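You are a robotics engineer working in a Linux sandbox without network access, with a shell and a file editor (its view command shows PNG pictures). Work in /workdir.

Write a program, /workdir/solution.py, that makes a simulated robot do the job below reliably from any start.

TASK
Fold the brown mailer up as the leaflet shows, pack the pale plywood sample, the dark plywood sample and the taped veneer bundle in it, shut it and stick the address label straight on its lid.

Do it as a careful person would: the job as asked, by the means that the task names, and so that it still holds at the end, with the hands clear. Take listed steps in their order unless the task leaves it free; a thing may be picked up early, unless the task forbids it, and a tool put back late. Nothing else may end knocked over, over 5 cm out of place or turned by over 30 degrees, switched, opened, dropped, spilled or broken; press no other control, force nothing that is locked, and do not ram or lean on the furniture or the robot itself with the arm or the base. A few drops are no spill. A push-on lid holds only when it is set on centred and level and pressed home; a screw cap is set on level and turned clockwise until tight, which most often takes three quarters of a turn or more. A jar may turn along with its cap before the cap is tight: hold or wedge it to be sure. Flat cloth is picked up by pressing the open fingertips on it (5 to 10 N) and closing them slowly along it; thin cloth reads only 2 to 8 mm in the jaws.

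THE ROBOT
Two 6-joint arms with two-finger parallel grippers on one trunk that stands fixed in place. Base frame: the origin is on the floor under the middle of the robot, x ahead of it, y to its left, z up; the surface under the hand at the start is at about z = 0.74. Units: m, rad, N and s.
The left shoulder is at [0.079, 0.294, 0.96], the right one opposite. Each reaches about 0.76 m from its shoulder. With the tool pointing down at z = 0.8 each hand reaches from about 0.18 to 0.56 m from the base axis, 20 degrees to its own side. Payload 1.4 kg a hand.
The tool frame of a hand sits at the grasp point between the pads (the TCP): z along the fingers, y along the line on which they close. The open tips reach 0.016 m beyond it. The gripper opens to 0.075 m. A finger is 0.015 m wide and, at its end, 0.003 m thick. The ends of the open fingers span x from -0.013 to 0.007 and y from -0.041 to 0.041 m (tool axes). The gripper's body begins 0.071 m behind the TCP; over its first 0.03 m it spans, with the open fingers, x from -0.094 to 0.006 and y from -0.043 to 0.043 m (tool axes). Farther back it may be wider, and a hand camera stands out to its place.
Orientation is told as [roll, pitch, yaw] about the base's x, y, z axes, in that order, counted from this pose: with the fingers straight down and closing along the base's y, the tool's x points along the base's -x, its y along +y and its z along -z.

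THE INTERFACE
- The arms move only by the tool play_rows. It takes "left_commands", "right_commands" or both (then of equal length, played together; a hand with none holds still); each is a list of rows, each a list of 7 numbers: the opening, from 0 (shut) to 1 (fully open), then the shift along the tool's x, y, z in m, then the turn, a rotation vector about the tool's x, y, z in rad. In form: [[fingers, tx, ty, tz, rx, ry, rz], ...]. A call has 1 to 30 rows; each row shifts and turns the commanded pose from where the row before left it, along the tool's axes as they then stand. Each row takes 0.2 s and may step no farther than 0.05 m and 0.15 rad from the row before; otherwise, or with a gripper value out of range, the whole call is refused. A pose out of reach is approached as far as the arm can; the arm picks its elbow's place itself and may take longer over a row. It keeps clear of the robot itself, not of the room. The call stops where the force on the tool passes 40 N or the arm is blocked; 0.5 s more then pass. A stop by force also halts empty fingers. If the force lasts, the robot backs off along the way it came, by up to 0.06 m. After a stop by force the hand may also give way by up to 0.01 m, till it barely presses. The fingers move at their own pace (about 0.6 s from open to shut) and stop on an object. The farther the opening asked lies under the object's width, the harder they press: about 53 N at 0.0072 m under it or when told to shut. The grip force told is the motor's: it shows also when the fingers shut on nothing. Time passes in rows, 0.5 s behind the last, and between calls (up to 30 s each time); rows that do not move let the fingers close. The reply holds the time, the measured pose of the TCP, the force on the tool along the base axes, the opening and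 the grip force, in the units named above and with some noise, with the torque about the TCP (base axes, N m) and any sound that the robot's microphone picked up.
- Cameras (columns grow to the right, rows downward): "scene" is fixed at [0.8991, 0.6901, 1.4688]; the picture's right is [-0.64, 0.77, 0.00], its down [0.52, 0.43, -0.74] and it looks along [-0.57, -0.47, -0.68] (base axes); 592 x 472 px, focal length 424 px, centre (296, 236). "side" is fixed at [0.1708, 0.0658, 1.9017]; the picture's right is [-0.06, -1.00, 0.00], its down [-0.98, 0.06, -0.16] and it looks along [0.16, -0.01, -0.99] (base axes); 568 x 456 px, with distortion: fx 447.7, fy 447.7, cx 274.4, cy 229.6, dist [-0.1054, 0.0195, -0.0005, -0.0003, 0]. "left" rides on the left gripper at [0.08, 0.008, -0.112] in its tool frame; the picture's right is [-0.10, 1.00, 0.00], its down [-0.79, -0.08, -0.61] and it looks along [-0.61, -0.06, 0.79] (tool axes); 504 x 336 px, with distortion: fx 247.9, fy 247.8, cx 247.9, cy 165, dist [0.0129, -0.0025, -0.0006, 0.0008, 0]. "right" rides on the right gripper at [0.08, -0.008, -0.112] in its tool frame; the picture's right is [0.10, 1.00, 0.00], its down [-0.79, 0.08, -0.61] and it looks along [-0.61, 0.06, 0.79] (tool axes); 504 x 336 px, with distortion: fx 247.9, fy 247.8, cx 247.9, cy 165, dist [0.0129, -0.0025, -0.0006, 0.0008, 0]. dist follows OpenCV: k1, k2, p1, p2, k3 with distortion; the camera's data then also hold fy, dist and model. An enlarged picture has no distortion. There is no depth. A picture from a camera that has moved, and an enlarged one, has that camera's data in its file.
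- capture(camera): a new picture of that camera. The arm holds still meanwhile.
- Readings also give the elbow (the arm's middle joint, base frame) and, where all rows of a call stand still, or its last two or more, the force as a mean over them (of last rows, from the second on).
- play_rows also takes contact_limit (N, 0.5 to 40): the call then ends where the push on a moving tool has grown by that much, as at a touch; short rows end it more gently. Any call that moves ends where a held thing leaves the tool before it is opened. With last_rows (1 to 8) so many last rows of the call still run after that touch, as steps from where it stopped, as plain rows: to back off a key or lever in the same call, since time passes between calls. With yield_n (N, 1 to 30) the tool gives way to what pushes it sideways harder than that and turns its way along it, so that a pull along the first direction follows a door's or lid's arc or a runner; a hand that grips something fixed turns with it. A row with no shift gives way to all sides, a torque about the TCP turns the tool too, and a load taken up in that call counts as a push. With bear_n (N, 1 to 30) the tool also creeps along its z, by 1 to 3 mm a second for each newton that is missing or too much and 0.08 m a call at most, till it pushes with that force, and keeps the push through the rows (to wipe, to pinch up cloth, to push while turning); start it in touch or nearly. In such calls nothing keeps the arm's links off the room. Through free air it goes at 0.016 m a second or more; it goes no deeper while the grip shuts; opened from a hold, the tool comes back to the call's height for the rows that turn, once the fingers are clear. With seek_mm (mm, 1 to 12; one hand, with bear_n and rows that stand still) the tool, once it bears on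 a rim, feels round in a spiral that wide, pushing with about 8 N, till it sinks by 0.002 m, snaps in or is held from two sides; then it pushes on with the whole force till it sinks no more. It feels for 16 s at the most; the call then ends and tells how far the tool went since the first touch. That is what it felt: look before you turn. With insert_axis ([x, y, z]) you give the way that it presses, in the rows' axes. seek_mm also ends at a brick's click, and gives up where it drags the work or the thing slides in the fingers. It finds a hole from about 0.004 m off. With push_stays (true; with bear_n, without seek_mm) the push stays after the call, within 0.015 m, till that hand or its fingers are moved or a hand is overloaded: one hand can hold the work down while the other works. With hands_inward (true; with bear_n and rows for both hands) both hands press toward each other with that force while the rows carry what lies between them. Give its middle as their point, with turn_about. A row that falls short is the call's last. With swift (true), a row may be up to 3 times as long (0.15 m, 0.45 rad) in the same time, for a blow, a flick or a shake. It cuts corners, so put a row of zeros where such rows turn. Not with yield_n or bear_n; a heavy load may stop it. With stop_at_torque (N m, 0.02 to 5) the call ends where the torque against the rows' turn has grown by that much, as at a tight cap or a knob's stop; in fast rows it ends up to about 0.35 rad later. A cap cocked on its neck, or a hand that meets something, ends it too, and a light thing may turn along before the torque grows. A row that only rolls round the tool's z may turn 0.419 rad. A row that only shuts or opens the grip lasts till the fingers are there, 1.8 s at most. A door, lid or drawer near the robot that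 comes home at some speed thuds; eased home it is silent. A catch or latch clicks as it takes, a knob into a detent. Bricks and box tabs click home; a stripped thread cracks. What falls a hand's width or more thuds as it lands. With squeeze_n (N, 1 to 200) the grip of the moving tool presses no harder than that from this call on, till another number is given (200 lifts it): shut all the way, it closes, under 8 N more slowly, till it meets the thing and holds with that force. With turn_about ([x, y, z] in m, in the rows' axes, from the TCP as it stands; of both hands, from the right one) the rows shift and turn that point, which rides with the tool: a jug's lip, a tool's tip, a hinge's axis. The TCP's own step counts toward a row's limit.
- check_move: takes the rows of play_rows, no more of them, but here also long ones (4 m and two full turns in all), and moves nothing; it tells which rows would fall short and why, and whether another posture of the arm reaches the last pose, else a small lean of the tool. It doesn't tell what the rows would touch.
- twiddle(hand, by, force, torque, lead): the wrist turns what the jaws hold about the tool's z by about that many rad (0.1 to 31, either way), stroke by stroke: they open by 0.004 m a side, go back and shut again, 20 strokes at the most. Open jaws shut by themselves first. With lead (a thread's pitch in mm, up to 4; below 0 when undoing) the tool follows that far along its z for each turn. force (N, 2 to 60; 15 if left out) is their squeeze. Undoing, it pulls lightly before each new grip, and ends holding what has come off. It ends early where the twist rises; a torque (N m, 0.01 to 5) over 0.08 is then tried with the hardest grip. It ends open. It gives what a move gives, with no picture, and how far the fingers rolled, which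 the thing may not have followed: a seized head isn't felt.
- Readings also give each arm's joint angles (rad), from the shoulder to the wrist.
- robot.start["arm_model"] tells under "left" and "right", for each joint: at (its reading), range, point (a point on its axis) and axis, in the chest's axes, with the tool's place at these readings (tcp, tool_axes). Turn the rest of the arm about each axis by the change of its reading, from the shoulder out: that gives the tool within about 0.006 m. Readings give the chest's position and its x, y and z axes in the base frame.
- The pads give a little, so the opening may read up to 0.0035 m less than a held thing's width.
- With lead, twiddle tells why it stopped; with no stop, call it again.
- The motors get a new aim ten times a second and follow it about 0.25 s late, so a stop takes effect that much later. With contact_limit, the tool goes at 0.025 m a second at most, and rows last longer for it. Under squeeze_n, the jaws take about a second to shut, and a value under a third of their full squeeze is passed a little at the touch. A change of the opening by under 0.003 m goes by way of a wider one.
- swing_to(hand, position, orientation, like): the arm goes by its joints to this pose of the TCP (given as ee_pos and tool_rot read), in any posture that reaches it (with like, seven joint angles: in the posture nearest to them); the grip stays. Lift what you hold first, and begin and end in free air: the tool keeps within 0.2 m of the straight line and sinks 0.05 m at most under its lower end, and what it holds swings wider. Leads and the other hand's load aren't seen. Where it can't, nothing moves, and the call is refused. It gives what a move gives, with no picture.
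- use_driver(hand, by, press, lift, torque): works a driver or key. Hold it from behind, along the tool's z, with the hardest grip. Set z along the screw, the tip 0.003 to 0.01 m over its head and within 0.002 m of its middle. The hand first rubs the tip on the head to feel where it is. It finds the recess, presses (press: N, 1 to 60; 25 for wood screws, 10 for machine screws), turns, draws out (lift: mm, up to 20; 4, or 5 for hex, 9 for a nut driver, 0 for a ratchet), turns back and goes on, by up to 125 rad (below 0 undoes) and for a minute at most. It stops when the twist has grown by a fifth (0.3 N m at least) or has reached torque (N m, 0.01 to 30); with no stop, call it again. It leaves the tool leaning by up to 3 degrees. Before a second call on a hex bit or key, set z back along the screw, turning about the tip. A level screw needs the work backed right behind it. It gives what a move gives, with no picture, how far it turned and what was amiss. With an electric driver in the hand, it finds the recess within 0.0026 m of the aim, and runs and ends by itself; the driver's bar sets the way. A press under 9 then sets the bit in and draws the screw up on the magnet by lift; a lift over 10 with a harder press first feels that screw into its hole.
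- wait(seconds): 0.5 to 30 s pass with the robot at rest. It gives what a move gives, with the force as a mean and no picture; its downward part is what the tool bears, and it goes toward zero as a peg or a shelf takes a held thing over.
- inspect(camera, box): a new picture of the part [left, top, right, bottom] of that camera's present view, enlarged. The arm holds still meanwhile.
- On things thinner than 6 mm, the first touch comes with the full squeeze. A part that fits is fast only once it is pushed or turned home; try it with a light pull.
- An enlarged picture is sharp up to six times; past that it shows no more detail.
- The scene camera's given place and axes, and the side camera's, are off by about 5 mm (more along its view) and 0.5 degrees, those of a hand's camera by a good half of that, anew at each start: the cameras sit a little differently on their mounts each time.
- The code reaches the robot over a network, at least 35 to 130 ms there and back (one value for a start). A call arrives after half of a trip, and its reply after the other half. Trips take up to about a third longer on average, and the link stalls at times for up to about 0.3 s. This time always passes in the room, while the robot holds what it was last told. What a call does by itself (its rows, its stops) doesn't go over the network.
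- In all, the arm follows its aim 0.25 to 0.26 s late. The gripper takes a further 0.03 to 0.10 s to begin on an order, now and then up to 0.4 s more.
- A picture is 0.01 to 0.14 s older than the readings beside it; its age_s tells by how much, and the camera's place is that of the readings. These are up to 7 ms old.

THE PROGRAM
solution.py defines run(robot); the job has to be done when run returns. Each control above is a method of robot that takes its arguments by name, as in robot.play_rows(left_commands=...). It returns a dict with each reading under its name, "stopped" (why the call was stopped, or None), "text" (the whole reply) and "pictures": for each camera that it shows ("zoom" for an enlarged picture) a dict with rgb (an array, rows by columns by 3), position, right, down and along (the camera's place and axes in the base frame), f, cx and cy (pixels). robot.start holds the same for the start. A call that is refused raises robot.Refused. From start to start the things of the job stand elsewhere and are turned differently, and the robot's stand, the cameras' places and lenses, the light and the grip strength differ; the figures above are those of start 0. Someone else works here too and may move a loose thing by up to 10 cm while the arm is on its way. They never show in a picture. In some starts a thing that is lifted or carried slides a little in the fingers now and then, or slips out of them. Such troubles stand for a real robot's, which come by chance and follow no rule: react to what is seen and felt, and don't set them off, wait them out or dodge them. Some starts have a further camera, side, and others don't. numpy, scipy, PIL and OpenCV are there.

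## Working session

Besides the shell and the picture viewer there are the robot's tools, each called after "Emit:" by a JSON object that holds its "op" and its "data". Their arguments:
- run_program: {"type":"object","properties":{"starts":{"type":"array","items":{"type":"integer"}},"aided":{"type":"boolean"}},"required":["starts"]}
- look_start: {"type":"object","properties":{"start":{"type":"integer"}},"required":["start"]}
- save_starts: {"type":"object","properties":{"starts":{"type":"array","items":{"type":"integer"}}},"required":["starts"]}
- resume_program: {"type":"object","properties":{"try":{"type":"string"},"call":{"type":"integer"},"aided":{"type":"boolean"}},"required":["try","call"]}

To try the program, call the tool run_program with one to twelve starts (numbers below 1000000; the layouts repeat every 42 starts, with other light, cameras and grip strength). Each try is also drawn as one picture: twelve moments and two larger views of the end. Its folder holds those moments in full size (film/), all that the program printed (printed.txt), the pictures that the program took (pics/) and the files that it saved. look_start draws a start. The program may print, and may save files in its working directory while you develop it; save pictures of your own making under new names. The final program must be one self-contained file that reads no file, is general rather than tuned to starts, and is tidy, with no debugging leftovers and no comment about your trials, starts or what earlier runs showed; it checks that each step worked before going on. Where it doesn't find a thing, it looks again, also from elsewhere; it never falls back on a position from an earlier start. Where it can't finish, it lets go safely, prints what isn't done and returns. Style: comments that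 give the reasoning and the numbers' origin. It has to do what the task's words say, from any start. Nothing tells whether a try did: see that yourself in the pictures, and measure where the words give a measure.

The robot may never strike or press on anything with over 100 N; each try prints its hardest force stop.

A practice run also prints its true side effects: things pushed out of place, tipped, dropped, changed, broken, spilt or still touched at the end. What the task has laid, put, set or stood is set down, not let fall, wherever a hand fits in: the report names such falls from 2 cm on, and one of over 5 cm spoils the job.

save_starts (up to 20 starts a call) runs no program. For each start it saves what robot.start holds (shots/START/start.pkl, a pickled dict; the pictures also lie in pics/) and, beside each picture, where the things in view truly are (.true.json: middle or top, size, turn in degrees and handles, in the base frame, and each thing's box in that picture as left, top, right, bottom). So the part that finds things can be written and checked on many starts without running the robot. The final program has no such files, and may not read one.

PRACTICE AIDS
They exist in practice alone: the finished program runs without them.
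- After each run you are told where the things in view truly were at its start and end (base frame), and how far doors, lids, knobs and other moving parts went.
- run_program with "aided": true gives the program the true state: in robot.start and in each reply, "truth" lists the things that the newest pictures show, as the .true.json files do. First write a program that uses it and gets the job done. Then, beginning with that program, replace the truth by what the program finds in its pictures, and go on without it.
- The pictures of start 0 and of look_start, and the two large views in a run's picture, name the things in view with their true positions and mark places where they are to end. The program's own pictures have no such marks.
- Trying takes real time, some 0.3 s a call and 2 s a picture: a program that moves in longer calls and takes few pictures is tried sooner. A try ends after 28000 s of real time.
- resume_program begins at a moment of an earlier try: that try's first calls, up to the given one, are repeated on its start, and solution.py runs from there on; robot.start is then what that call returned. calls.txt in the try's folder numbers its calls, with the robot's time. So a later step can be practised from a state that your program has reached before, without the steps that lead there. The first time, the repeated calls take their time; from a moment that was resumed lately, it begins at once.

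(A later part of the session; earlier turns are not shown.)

```bash
cd /workdir; cat tidy/t0_arm.py
```

```text
"""Folds the mailer, packs the three samples, shuts the lid and sticks the address label on it.

Survey  The flat blank is found in the fixed cameras. Its known outline then serves as a calibration target for each
        arm, whose readings are some degrees off. The samples, the label and all else on the table are mapped.
Look    After every step a hinged model of the mailer is fitted to the pictures, which gives its pose and the angle of
        every crease. The next step is the first one in STEPS that these angles show to be undone, so a step that
        failed or came undone is done again.
Plan    A step is a generator: it plans, yields a cost (0 is ideal, infinite is impossible) and moves when it is
        resumed. Where the cost is high, the mailer is first slid to a place where the arms do better.
Move    The arms are soft, so a force is made by commanding each joint beyond its goal by torque / stiffness.

Units: mm, degrees, N and seconds; joint angles and rotation vectors are in rad, joint torques in N m.
Frames: hand goals are given in the mailer's frame, whose origin lies on the table under the middle of the mailer's
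base, with x to its right wall, y to its lid and z up. A pose on the table is (x, y, yaw) in the robot's base frame.
Letters: p is a position, R a rotation matrix, q six joint angles; capitals like P and Q hold many of them.
"""
import copy
import re
import time
from functools import lru_cache

import cv2
import numpy as np
from numpy import array, degrees as deg, radians as rad
from numpy.linalg import norm
from scipy.sparse import coo_matrix
from scipy.sparse.csgraph import dijkstra
from scipy.spatial.transform import Rotation

X, Y, Z = np.eye(3)
BOTH_WAYS = np.r_[np.eye(3), -np.eye(3)]
TABLE = 740.0  # height of the table top, as the task gives it
LEFT, RIGHT = -1, 1  # -hand is the other hand
NAME = {LEFT: "left", RIGHT: "right"}


class Trouble(Exception):
    """A step can't go on as planned."""


class Blocked(Trouble):
    """An arm doesn't get where it should."""


class Stopped(Blocked):
    """The robot ended a move by itself: too much force, or a held thing left the jaws."""


def unit(v):
    v = array(v, float)
    return v / norm(v)


def expm(rotation_vector):
    return cv2.Rodrigues(array(rotation_vector, float))[0]


def logm(R):
    return Rotation.from_matrix(R).as_rotvec()


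def rot(axis, angle):
    return expm(unit(axis) * rad(angle))


def frame(z, x):
    """Axes with this z, and with x as near to the given one as that allows."""
    z, x = unit(z), array(x, float)
    x = unit(x - z * (z @ x))
    return np.stack([x, np.cross(z, x), z], 1)


def aim(tilt, azimuth, roll=0):
    """Axes of a tool that points toward azimuth, at tilt from straight down; at roll 0 its camera is underneath."""
    def pointing(a):
        return array([np.sin(rad(a)) * np.cos(rad(azimuth)), np.sin(rad(a)) * np.sin(rad(azimuth)), -np.cos(rad(a))])

    return frame(pointing(tilt), pointing(tilt - 90)) @ rot(Z, roll)


# ======================================================================================================================
# The arms
# ======================================================================================================================

# The chain in robot.start["arm_model"], in closed form. The third of the seven readings is always 0 and is left out.
UPPER_ARM, FOREARM, WRIST_LINK = 264.0, 252.3, 73.5
KINK = 0.2405  # the forearm's offset at the elbow
WRIST = array([44.0, 0, 167.0])  # the TCP from the centre of the wrist, in tool axes
LIMITS = array([[-2.583, 3.019], [-1.536, 2.059], [0.035, 3.054], [-1.536, 1.536], [0.035, 3.107], [-2.059, 2.059]])
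TIP = array([2.0, 0, 15])  # the middle between the finger tips from the TCP, in tool axes

# Each servo is a spring with friction. The links and gears bend as well, which the readings don't show.
SERVO = array([80, 80, 80, 10, 10, 10.0])  # N m per rad
FRICTION = rad([0.24, 0.68, 0.42, 0.3, 0.4, 0.4])  # a joint comes to rest this far behind its command
GIVE = array([0.001, 0.001, 0.0008, 0.006, 0.006, 0.006])  # rad per N m

# The errors behind the readings, which the survey learns for each arm: 6 joint zeros, 6 sags per N m of the arm's own
# weight, 6 backlashes, 5 link lengths, 2 tilts and 3 shifts of the shoulder, 3 turns and 3 shifts of the hand's camera.
# USUAL is what this make of arm has on average. SPREAD follows the task's "some millimetres and 2 to 6 degrees".
USUAL = np.r_[[0] * 6, 0, 0.0009, 0.0005, 0.005, 0.005, 0, rad([-0.13, -0.04, -0.01, 0, -0.07, -0.04]), [0] * 16]
SPREAD = np.r_[rad([2, 1.5, 1.5, 2.5, 1.5, 4]), 0, 0.001, 0.001, 0.005, 0.005, 0, rad([0.06] * 6), [2] * 5,
               rad([0.5, 0.5]), 12, 12, 4, rad([0.25] * 3), 3, 3, 3]
ZEROS, SHIFT = slice(0, 6), slice(25, 28)


def shoulder(hand):
    return array([60, -300 * hand, 960.0])


def fk(hand, q):
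    """For joint angles q[..., 6]: the TCP, the tool's axes, a point on each joint's axis, and these axes."""
    q1, q2, q3, q4, q5, q6 = np.moveaxis(q[..., None], -2, 0)
    outward = X * np.cos(hand * q1) + Y * np.sin(hand * q1)
    across = Y * np.cos(hand * q1) - X * np.sin(hand * q1)

    def link(angle):
        return outward * np.sin(angle) + Z * np.cos(angle)

    pitch = q2 + q3 + q4
    p0 = shoulder(hand) + 0 * outward
    p1 = p0 + 20 * outward
    p2 = p1 + UPPER_ARM * link(q2)
    p3 = p2 + FOREARM * link(q2 + q3 - KINK)
    wrist = p3 + WRIST_LINK * link(pitch)
    x = link(pitch + np.pi / 2)
    y = across * np.sin(q5) - hand * link(pitch) * np.cos(q5)
    z = hand * across * np.cos(q5) + link(pitch) * np.sin(q5)
    R = np.stack([x * np.cos(q6) + hand * y * np.sin(q6), y * np.cos(q6) - hand * x * np.sin(q6), z], -1)
    points = np.stack([p0, p1, p2, p3, wrist, wrist], -2)
    axes = np.stack([hand * Z + 0 * outward, across, across, across, hand * x, hand * z], -2)
    return wrist + R @ WRIST, R, points, axes


def to_limits(q):
    return np.minimum(q - LIMITS[:, 0], LIMITS[:, 1] - q).min(-1)


def ik(hand, p, R):
    """Joint angles for TCP poses p[..., 3], R[..., 3, 3], and the margin to a joint's end (below 0: out of reach)."""
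    def dot(a, b):
        return (a * b).sum(-1)

    wrist = p - R @ WRIST - shoulder(hand)
    azimuth = np.arctan2(wrist[..., 1], wrist[..., 0])
    outward = np.stack([np.cos(azimuth), np.sin(azimuth), 0 * azimuth], -1)
    x, z = R[..., 0], R[..., 2]
    sideways = np.arcsin(np.clip(dot(z, np.cross(Z, outward)), -1, 1))
    pitch = np.arctan2(dot(z, outward), z[..., 2]) % (2 * np.pi)
    normal = -outward * np.cos(pitch)[..., None] + Z * np.sin(pitch)[..., None]
    roll = np.arctan2(dot(x, np.cross(normal, z)), -dot(x, normal))
    reach = dot(wrist, outward) - 20 - WRIST_LINK * np.sin(pitch)
    height = wrist[..., 2] - WRIST_LINK * np.cos(pitch)
    cosine = (reach * reach + height * height - UPPER_ARM * UPPER_ARM - FOREARM * FOREARM) / (2 * UPPER_ARM * FOREARM)
    elbow = np.arccos(np.clip(cosine, -1, 1))
    q2 = np.arctan2(reach, height) - np.arctan2(FOREARM * np.sin(elbow), UPPER_ARM + FOREARM * np.cos(elbow))
    q = np.stack([hand * azimuth, q2, elbow + KINK, pitch - q2 - elbow - KINK, np.pi / 2 - hand * sideways,
                  hand * roll], -1)
    return q, np.minimum(to_limits(q), 2 * (0.97 - cosine))  # an elbow within 14 degrees of straight is at its end


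def mount(hand):
    """Axes and place of a hand's camera in the tool frame, as the task gives them."""
    return frame([-0.609, hand * 0.0597, 0.791], [hand * 0.0975, 0.9952, 0]), array([80, -8.0 * hand, -111.6])


def weight(points, axes, gripper):
    """The torque of the arm's own weight about each joint. The masses (kg) are rough: the learnt sags scale them."""
    centres = array([points[0], (points[1] + points[2]) / 2, (points[2] + points[3]) / 2, points[4], points[4],
                     gripper])
    loads = array([0, 1.2, 1, 0.5, 0, 0.9]) * 0.00981
    carried = np.cumsum(loads[::-1])[::-1]
    lever = np.cumsum((centres * loads[:, None])[::-1], 0)[::-1] - points * carried[:, None]
    return lever[:, 0] * axes[:, 1] - lever[:, 1] * axes[:, 0]


def true_pose(hand, q, play, cal):
    """Where the tool truly is at readings q, given the errors cal; play tells which way each joint last turned."""
    p, R, points, axes = fk(hand, q)
    sag = cal[6:12] * weight(points, axes, p + R @ [-44, 0, -90.0])
    p, R, points, axes = fk(hand, q + cal[ZEROS] + sag + cal[12:18] * play / FRICTION)
    links = points[1:5] - points[:4]
    p = p + cal[18:22] @ (links / norm(links, axis=1)[:, None]) + cal[22] * axes[1]
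    tilt = expm([cal[23], cal[24], 0])
    return points[0] + tilt @ (p - points[0]) + cal[SHIFT], tilt @ R


def true_camera(hand, q, play, cal):
    p, R = true_pose(hand, q, play, cal)
    axes, place = mount(hand)
    return R @ expm(cal[28:31]) @ axes, p + R @ (place + cal[31:34])


class Goal:
    """What a hand is to do: its tool point `point` at p with axes R, its jaws this far apart, pressing with force."""

    handle = None  # the Handle that this goal grips, if any

    def __init__(self, p, R, jaws=0, force=(0, 0, 0), point=TIP):
        self.p, self.R, self.jaws = array(p, float), R, jaws
        self.force, self.point = array(force, float), array(point, float)

    def but(self, **changes):
        return Goal(**dict(dict(p=self.p, R=self.R, jaws=self.jaws, force=self.force, point=self.point), **changes))

    def by(self, *shift, **changes):
        return self.but(p=self.p + array(shift), **changes)

    def tips(self):
        return self.p + self.R @ (TIP - self.point)


class Arm:
    """One arm: its readings, its learnt errors and what it was last told.

    q is the posture that is wanted, and command is q with the offsets for friction (play), force and trim. bend is
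    what the force bends the links by. An arm is astray when its commanded pose isn't known.
    """

    def __init__(self, hand, reply):
        self.hand = hand
        self.cal = USUAL.copy()
        self.doubt = np.eye(len(USUAL))  # the covariance of cal, in units of SPREAD
        self.astray = False
        self.read(reply)
        self.jaws = self.opening
        self.rest()

    def read(self, reply):
        self.measured = np.delete(array(reply[NAME[self.hand] + "_joint angles"]), 2)
        self.opening = reply[NAME[self.hand] + "_opening"] * 1000

    def rest(self):
        """Takes the measured posture for the wanted one."""
        self.q, self.command = self.measured.copy(), self.measured.copy()
        self.play, self.bend, self.trim = np.zeros((3, 6))
        self.force, self.point = np.zeros(3), TIP

    def state(self):
        return {key: getattr(self, key) for key in ("q", "command", "play", "bend", "trim", "force", "point", "jaws")}

    def pose(self, q):
        return true_pose(self.hand, q, self.play, self.cal)

    def solve(self, p, R, q=None):
        """The readings that truly put the TCP at p, R (base frame), and their margin; q is a posture near by."""
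        if q is None:
            q = ik(self.hand, p, R)[0]
        for _ in range(2):
            p_true, R_true = self.pose(q)
            p_read, R_read, _, _ = fk(self.hand, q)
            q, margin = ik(self.hand, p + p_read - p_true, R @ R_true.T @ R_read)
        return q, margin

    def balls_at(self, q, jaws):
        return balls(self.hand, q + self.cal[ZEROS], jaws) + self.cal[SHIFT].astype(np.float32)


class Rig:
    """The robot, and what is known of the table and the job."""

    def __init__(self, robot):
        self.robot = robot
        self.last = robot.start  # the newest readings
        self.arm = {hand: Arm(hand, robot.start) for hand in NAME}
        self.cameras = dict(robot.start["pictures"])
        self.fixed = {name: np.zeros(6) for name in ("scene", "side") if name in self.cameras}  # their learnt errors
        self.angles = {name: 0 for name in UNKNOWNS[3:]}  # the creases as they are believed to be
        self.seen = dict(self.angles)  # and as they were last seen
        self.things = {}  # poses of the samples and the label
        self.blocks = {}  # what the hands must keep clear of, besides the table and the mailer
        self.held = {}  # for a hand that grips a handle: that handle and the angles before
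        self.shunned = {}  # added cost of the grips on an ear that have slipped
        self.wary = False  # whether the hands travel with extra room
        self.clicks = 0
        self.front_pushes = 0
        self.latched = set()  # the sides whose tabs are home
        self.packed = {}  # places of the samples in the mailer
        self.label_plan = None  # how the label will be laid, while the right hand holds it
        self.label_laid = False
        self.label_askew = None  # its angle on the lid, once it has been seen there
        self.set_pose(400, 0, -90)

    # ---- frames ----

    def set_pose(self, x, y, yaw):
        self.origin, self.yaw, self.axes = array([x, y, TABLE]), yaw, rot(Z, yaw)

    def pose(self):
        return array([*self.origin[:2], self.yaw])

    def moved(self, pose):
        """A copy to plan with, in which the mailer has this pose."""
        rig = copy.copy(self)
        rig.set_pose(*pose)
        return rig

    def posed(self, **angles):
        """A copy to plan with, in which the mailer has these angles."""
        rig = copy.copy(self)
        rig.angles = bent(self.angles, **angles)
        return rig

    def to_base(self, p):
        return self.origin + self.axes @ p

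    def to_mailer(self, p):
        return self.axes.T @ (p - self.origin)

    def base_pose(self, x, y, yaw):
        return (*self.to_base([x, y, 0])[:2], self.yaw + yaw)

    def into(self, goal, pose):
        """A goal that is given in the frame of a thing at this pose, in the mailer's frame."""
        turn = self.axes.T @ rot(Z, pose[2])
        return goal.but(p=self.to_mailer([*pose[:2], TABLE]) + turn @ goal.p, R=turn @ goal.R, force=turn @ goal.force)

    # ---- where the hands are ----

    def at(self, hand, point=TIP):
        arm = self.arm[hand]
        p, R = arm.pose(arm.measured - arm.bend)
        return self.to_mailer(p + R @ point)

    def tool_axes(self, hand):
        arm = self.arm[hand]
        return self.axes.T @ arm.pose(arm.measured - arm.bend)[1]

    def goal(self, hand, point=TIP):
        arm = self.arm[hand]
        p, R = arm.pose(arm.q)
        return Goal(self.to_mailer(p + R @ point), self.axes.T @ R, arm.jaws, self.axes.T @ arm.force, point)

    def solve(self, hand, goal):
        R = self.axes @ goal.R
        return self.arm[hand].solve(self.to_base(goal.p) - R @ goal.point, R)

    def balls(self, hand):
        arm = self.arm[hand]
        return arm.balls_at(arm.q, arm.jaws)

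    def missing_force(self, hand):
        """The further force that would bring the tool point to its goal, if the card gave 1.5 mm per N."""
        arm = self.arm[hand]
        p, R, points, axes = fk(hand, arm.q)
        jacobian = np.cross(axes, p + R @ arm.point - points)
        compliance = jacobian.T @ (jacobian / SERVO[:, None]) / 1000 + 1.5 * np.eye(3)
        lag = self.goal(hand, arm.point).p - self.at(hand, arm.point)
        return self.axes.T @ np.linalg.solve(compliance, self.axes @ lag)

    # ---- moving ----

    def go(self, goals, step=40, turn=0.12, rows=1, hold=0, tries=1, **options):
        """Moves hands in straight lines through their goals, given as {hand: goal or list of goals}.

        A row covers at most step mm, turn rad and 5 N. Each leg has at least `rows` rows, and `hold` still rows come
        last. A move that the robot stops is taken up again `tries` times. The options go to play_rows.
        """
        goals = {hand: way if isinstance(way, list) else [way] for hand, way in goals.items()}
        states = {hand: [self.arm[hand].state()] for hand in goals}
        for i in range(max(map(len, goals.values()))):
            legs = {hand: Leg(self, hand, states[hand][-1], way[min(i, len(way) - 1)]) for hand, way in goals.items()}
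            count = max(rows, *(leg.rows(step, turn) for leg in legs.values()))
            for hand, leg in legs.items():
                for j in range(1, count + 1):
                    states[hand].append(leg.state(j / count, states[hand][-1]))
        pressing = {hand: self.goal(hand, arm.point) for hand, arm in self.arm.items()
                    if hand not in goals and arm.force.any()}
        try:
            self.play({hand: way[1:] + way[-1:] * hold for hand, way in states.items()}, **options)
        except Stopped:
            # Card that folds away between the jaws is also told as leaving the tool; that uses a quarter of a try.
            if tries > 0 and "left the tool" in self.last["text"]:
                tries += 0.75
            if tries < 1:
                raise
            if pressing:  # a stop takes the force off both hands
                self.go(pressing, tries=0.9)
            for hand, way in goals.items():
                goals[hand] = way[int(np.argmin([norm(goal.p - self.at(hand, goal.point)) for goal in way])):]
            self.go(goals, step=step * 0.7, turn=turn, hold=hold, tries=tries - 1, **options)

    def go_exactly(self, hand, goal, within=1.2, **options):
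        """Goes to a goal in free air, and trims off what friction leaves till both finger tips are this near."""
        self.go({hand: goal}, **options)
        arm = self.arm[hand]
        for _ in range(4):
            tips = (TIP + Y * arm.jaws / 2, TIP - Y * arm.jaws / 2)
            if max(norm(self.at(hand, tip) - self.goal(hand, tip).p) for tip in tips) < within:
                break
            lag = np.clip(arm.q - arm.measured, -0.02, 0.02)
            self.play({hand: [dict(arm.state(), trim=arm.trim + lag, command=arm.command + lag)]})

    def grip(self, hand, jaws, hold=1, **options):
        self.go({hand: self.goal(hand, self.arm[hand].point).but(jaws=jaws)}, hold=hold, **options)

    def go_by_joints(self, postures, jaws=None):
        """Moves hands through postures, given as {hand: q or list of q}, at 0.1 rad a row."""
        states = {}
        for hand, way in postures.items():
            arm = self.arm[hand]
            before, play = arm.q, arm.play
            free = dict(force=np.zeros(3), bend=np.zeros(6), trim=np.zeros(6), point=TIP,
                        jaws=arm.jaws if jaws is None else jaws)
            for end in np.atleast_2d(way):
                play = np.clip(play + 2 * (end - before), -FRICTION, FRICTION)
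                for q in np.linspace(before, end, int(np.ceil(np.abs(end - before).max() / 0.1)) + 1)[1:]:
                    states.setdefault(hand, []).append(dict(free, q=q, command=q + play, play=play))
                before = end
        if states:
            count = max(map(len, states.values()))
            self.play({hand: way + way[-1:] * (count - len(way)) for hand, way in states.items()})

    def wait(self, seconds):
        if seconds:
            self.last = {**self.last, **self.robot.wait(seconds=seconds)}

    def anchor(self, hand):
        """Rows are relative. After one that fell short, a swing to the present command makes that known again."""
        arm = self.arm[hand]
        p, R, _, _ = fk(hand, arm.command)
        orientation = Rotation.from_matrix(R @ np.diag([-1, 1, -1])).as_euler("xyz")
        try:
            reply = self.robot.swing_to(hand=NAME[hand], position=list(p / 1000), orientation=list(orientation),
                                        like=list(np.insert(arm.command, 2, 0)))
        except self.robot.Refused:
            reply = {}
        self.last = {**self.last, **reply}
        arm.read(self.last)
        arm.astray = not reply
        if arm.astray:
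            arm.rest()

    def reset(self):
        for hand, arm in self.arm.items():
            arm.rest()
            self.anchor(hand)

    def play(self, states, **options):
        """Plays lists of arm states ({hand: states}, of equal length) as rows of play_rows."""
        steps = [{hand: self.arm[hand].state() for hand in states}]
        for i in range(len(next(iter(states.values())))):
            before = steps[-1]
            ends = [(fk(hand, before[hand]["command"]), fk(hand, way[i]["command"])) for hand, way in states.items()]
            # A row may step 50 mm and 0.15 rad; a longer one is split.
            count = int(np.ceil(max(max(norm(b[0] - a[0]) / 48, norm(logm(a[1].T @ b[1])) / 0.145, 1e-3)
                                    for a, b in ends)))
            for j in range(1, count + 1):
                steps.append({hand: dict(way[i], command=before[hand]["command"]
                                         + (way[i]["command"] - before[hand]["command"]) * j / count)
                              for hand, way in states.items()})
        for first in range(1, len(steps), 30):  # a call takes 30 rows
            text = self.send(steps[first:first + 30], **options)
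            short = re.findall(r"(left|right) hand out of reach.*?row (\d+).*?short by ([\d.]+) m", text)
            if short:
                last = first + min(int(row) for _, row, _ in short) - 1
                return self.fell_short(steps[last - 1], steps[last], short)

    def send(self, steps, **options):
        """One call of play_rows; gives the text of its reply."""
        rows = {NAME[hand] + "_commands": [] for hand in steps[0]}
        for step in steps:
            for hand, state in step.items():
                arm = self.arm[hand]
                (p, R, _, _), (p_next, R_next, _, _) = fk(hand, arm.command), fk(hand, state["command"])
                opening = float(np.clip(state["jaws"] / 75, 0, 1))
                rows[NAME[hand] + "_commands"].append([opening, *(R.T @ (p_next - p) / 1000), *logm(R.T @ R_next)])
                vars(arm).update(state)
        try:
            self.last = self.robot.play_rows(**rows, **options)
        except self.robot.Refused as refusal:
            self.reset()
            raise Blocked("a move was refused") from refusal
        text = self.last["text"]
        self.clicks += "click" in text
        for arm in self.arm.values():
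            arm.read(self.last)
        if "commanded pose is now" in text:
            self.reset()
            self.last["text"] = text
            raise Stopped("a held thing left the jaws" if "left the tool" in text else "a hand met too much force")
        return text

    def fell_short(self, before, last, short):
        """A row out of reach ends its call. That is no harm where the command only leads the hand to make a force."""
        for hand in last:
            arm = self.arm[hand]
            vars(arm).update(last[hand])
            lack = max([float(metres) * 1000 for name, _, metres in short if name == NAME[hand]], default=0)
            length = norm(fk(hand, arm.command)[0] - fk(hand, before[hand]["command"])[0])
            arm.command = arm.command + (before[hand]["command"] - arm.command) * min(1, lack / (length + 1e-6))
            arm.astray = arm.astray or lack > 0
        if all(norm(self.arm[hand].force) > 3 for hand in last):
            return
        for hand in last:
            if self.arm[hand].astray:
                self.arm[hand].rest()
                self.anchor(hand)
        raise Blocked("a hand fell short of its goal")


class Leg:
    """A straight stretch of one hand, from an arm's state to a goal."""

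    def __init__(self, rig, hand, start, goal):
        self.arm, self.start, self.goal = rig.arm[hand], start, goal
        p, self.R = self.arm.pose(start["q"])
        self.p = p + self.R @ goal.point
        self.shift = rig.to_base(goal.p) - self.p
        self.turn = logm(self.R.T @ rig.axes @ goal.R)
        self.push = rig.axes @ goal.force - start["force"]

    def rows(self, step, turn):
        return int(np.ceil(max(norm(self.shift) / step, norm(self.turn) / turn, norm(self.push) / 5) - 1e-3))

    def state(self, share, before):
        """The arm's state after this share of the stretch; before is its state a row earlier."""
        start, goal = self.start, self.goal
        R = self.R @ expm(self.turn * share)
        q, margin = self.arm.solve(self.p + self.shift * share - R @ goal.point, R, before["q"])
        if margin < -0.03:
            raise Trouble("a goal is out of reach")
        p, R, points, axes = fk(self.arm.hand, q)
        force = start["force"] + self.push * share
        jacobian = np.cross(axes, p + R @ (start["point"] + (goal.point - start["point"]) * share) - points)
        torque = jacobian @ force / 1000
        # The robot takes an arm for blocked when it lags about 115 mm, so the command leads by 92 mm at the most.
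        torque *= min(1, 92 / (norm(torque * (1 / SERVO + GIVE) @ jacobian) + 1e-6))
        play = np.clip(before["play"] + 2 * (q - before["q"]), -FRICTION, FRICTION)
        command = q + play + before["trim"] + torque * (1 / SERVO + GIVE)
        return dict(q=q, command=np.clip(command, LIMITS[:, 0] + 0.01, LIMITS[:, 1] - 0.01), play=play,
                    bend=torque * GIVE, trim=before["trim"], force=force, point=goal.point,
                    jaws=start["jaws"] + (goal.jaws - start["jaws"]) * share)
```

```bash
cd /workdir; cat tidy/t1_mailer.py; cat src/geo.py
```

```text
# ======================================================================================================================
# The mailer
# ======================================================================================================================

def mirrored(half):
    return half + [(-x, y) for x, y in half[::-1]]


def side_panels(side, sign):
    """The panels that the right side ("r", 1) and the left side ("l", -1) each have."""
    def panel(parent, crease, outline):
        return parent, (sign * crease, 0), (sign, 0), [(sign * x, y) for x, y in outline]

    ear = [(100, 66), (154.6, 66), (158.6, 70), (158.6, 107.6), (133.4, 121.2), (100, 123.6)]
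    return {
        side + "fe": panel("fw", 100, [(x, -y) for x, y in ear]),
        side + "be": panel("bw", 100, ear),
        side + "ow": panel("base", 103.3, [(103.3, -63.2), (166.3, -63.2), (166.3, 63.2), (103.3, 63.2)]),
        side + "wt": panel(side + "ow", 166.3, [(166.3, -59), (173.1, -59), (173.1, 59), (166.3, 59)]),
        side + "iw": panel(side + "wt", 173.1, [(173.1, -58.8), (235.8, -56.2), (235.8, 56.2), (173.1, 58.8)]),
        side + "lw": panel("l", 92, [(92, 238.8), (147, 220), (147, 178.8), (132.6, 155.6), (120.6, 140.8),
                                     (110.6, 133.6), (100.6, 129.6), (92, 128.4)]),
    }


# The die cut, as measured on the flat blank; the card is 3 mm thick. For each panel: the panel that it hangs on, a
# point of the crease between them, the direction from there into the panel, and its outline.
# fw is the front wall, bw the back wall, l the lid and tf its tuck flap. After r or l for the side, fe and be are the
# front and back ear, ow, wt and iw the outer wall, wall top and inner wall, and lw is the lid's wing.
TUCK_CORNER = [(65.2 + 23 * np.cos(a), 280.2 + 23 * np.sin(a)) for a in rad(np.linspace(0, 90, 4))]
PANELS = {
    "base": (None, None, None, mirrored([(103.3, -61.5), (103.3, 61.5)])),
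    "fw": ("base", (0, -61.5), (0, -1),
           mirrored([(0, -114.6), (7.8, -117.8), (11, -125.6), (101.2, -125.6), (101.2, -61.5)])[:-1]),
    "bw": ("base", (0, 61.5), (0, 1), mirrored([(101.2, 61.5), (101.2, 124.3)])),
    "l": ("bw", (0, 124.3), (0, 1), mirrored([(93.4, 124.3), (93.4, 244.2)])),
    "tf": ("l", (0, 244.2), (0, 1), mirrored([(88.2, 244.2)] + TUCK_CORNER)),
    **side_panels("r", 1),
    **side_panels("l", -1),
}

# A crease is a spring that yields when it is bent far; its stiffness (N m per rad) goes with its length.
STIFFNESS = {"fw": 0.45, "bw": 0.5, "l": 0.45, "tf": 0.43, "fe": 0.145, "be": 0.145, "ow": 0.3, "wt": 0.3, "iw": 0.3,
             "lw": 0.27}


def moment(name, angle, rest):
    """The moment (N mm) that holds a crease at this angle; it yields once it is 10 + 0.36 * angle from its rest."""
    stiffness = STIFFNESS.get(name) or STIFFNESS[name[1:]]
    return 1000 * stiffness * rad(max(0, min(angle - rest, 0.36 * angle + 10)))


def sprung(angle):
    """Where a crease comes to rest after it has been held at this angle: to stand upright it must go to some 145."""
    return max(0, min(0.6 * angle, 0.75 * (angle - 18)))


def sign_of(name):
    return 1 if name[0] == "r" else -1


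def bent(angles, **changes):
    return dict(angles, **changes)


def fold(angles):
    """For each panel, the rotation and shift that take its flat points to where they are at these angles."""
    return folded(tuple(angles.items()))


@lru_cache(4096)
def folded(angle_items):
    angles, placed = dict(angle_items), {}
    for name, (parent, crease, outward, _) in PANELS.items():
        if parent is None:  # the lid's weight can tip the base up about its back crease, by the angle "tilt"
            R, hinge = rot(-X, angles.get("tilt", 0)), array([0, 61.5, 1.5])
            placed[name] = R, hinge - R @ hinge
        else:
            R, hinge = rot([outward[1], -outward[0], 0], angles.get(name, 0)), array([*crease, 1.5])
            R_parent, shift = placed[parent]
            placed[name] = R_parent @ R, R_parent @ (hinge - R @ hinge) + shift
    return placed


def on_panel(angles, name, x, y, z=1.5):
    """Where a point of the flat blank is at these angles; z is 0 on the outer face and 3 on the inner one."""
    R, shift = fold(angles)[name]
    return R @ array([x, y, z]) + shift


class Hinge:
    """The crease of a panel, abreast of the panel's point x, y, with polar coordinates round it."""

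    def __init__(self, angles, name, x, y):
        parent, crease, outward, _ = PANELS[name]
        R, shift = fold(angles)[parent]
        self.name = name
        self.radius = (array([x, y]) - crease) @ outward
        self.centre = R @ [*(array([x, y]) - self.radius * array(outward)), 1.5] + shift
        self.flat, self.normal = R @ [*outward, 0], R[:, 2]

    def outward(self, angle):
        return self.flat * np.cos(rad(angle)) + self.normal * np.sin(rad(angle))

    def at(self, angle, radius, off):
        """The point at this radius that lies off mm from the outer face of the panel, when it has this angle."""
        return self.centre + radius * self.outward(angle) - (off + 1.5) * self.outward(angle + 90)

    def polar(self, p, off):
        """The inverse of at: the angle and the radius."""
        along, up = (p - self.centre) @ self.flat, (p - self.centre) @ self.normal
        radius = np.hypot(along, up)
        angle = deg(np.arctan2(up, along) + np.arcsin(min(1, (off + 1.5) / radius)))
        return (angle + 90) % 360 - 90, radius


# ---- blank model (mm, box frame; origin on the table under the middle of the base) ----
def _mirror(half): return half+[(-x,y) for x,y in half[::-1]]
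def _arc(cx,cy,r,a,b,n=4): return [(cx+r*np.cos(t),cy+r*np.sin(t)) for t in rad(np.linspace(a,b,n))]
PANELS={
 'base':(None,None,None,_mirror([(103.3,-61.5),(103.3,61.5)])),
 'fw':('base',(0,-61.5),(0,-1),_mirror([(0,-114.6),(7.8,-117.8),(11,-125.6),(101.2,-125.6),(101.2,-61.5)])[:-1]),
 'bw':('base',(0,61.5),(0,1),_mirror([(101.2,61.5),(101.2,124.3)])),
 'l':('bw',(0,124.3),(0,1),_mirror([(93.4,124.3),(93.4,244.2)])),
 'tf':('l',(0,244.2),(0,1),_mirror([(88.2,244.2)]+_arc(65.2,280.2,23,0,90))),
}
for _n,_s in (('r',1),('l',-1)):
    _m=lambda P,t=1:[(_s*x,t*y) for x,y in P]
    _ear=[(100,66),(154.6,66),(158.6,70),(158.6,107.6),(133.4,121.2),(100,123.6)]
    PANELS[_n+'fe']=('fw',(_s*100,0),(_s,0),_m(_ear,-1))
    PANELS[_n+'be']=('bw',(_s*100,0),(_s,0),_m(_ear))
    PANELS[_n+'ow']=('base',(_s*103.3,0),(_s,0),_m([(103.3,-63.2),(166.3,-63.2),(166.3,63.2),(103.3,63.2)]))
    PANELS[_n+'wt']=(_n+'ow',(_s*166.3,0),(_s,0),_m([(166.3,-59),(173.1,-59),(173.1,59),(166.3,59)]))
    PANELS[_n+'iw']=(_n+'wt',(_s*173.1,0),(_s,0),_m([(173.1,-58.8),(235.8,-56.2),(235.8,56.2),(173.1,58.8)]))
    PANELS[_n+'lw']=('l',(_s*92,0),(_s,0),_m([(92,238.8),(147,220),(147,178.8),(132.6,155.6),(120.6,140.8),(110.6,133.6),(100.6,129.6),(92,128.4)]))
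def fold(ang):
    """rotation and shift that take each flat panel's points to where they are at these crease angles"""
    return _fold(tuple(ang.items()))
@lru_cache(4096)
def _fold(angles):
    T={}; ang=dict(angles)
    for n,(par,at,out,_) in PANELS.items():
        if par is None: R=rot(-X,ang.get('tilt',0)); h=A([0,61.5,1.5]); T[n]=R,h-R@h; continue
        h=A([at[0],at[1],1.5]); R=rot([out[1],-out[0],0],ang.get(n,0)); Rp,tp=T[par]
        T[n]=(Rp@R,Rp@(h-R@h)+tp)
    return T
def on(ang,n,x,y,z=1.5): R,t=fold(ang)[n]; return R@A([x,y,z])+t
```

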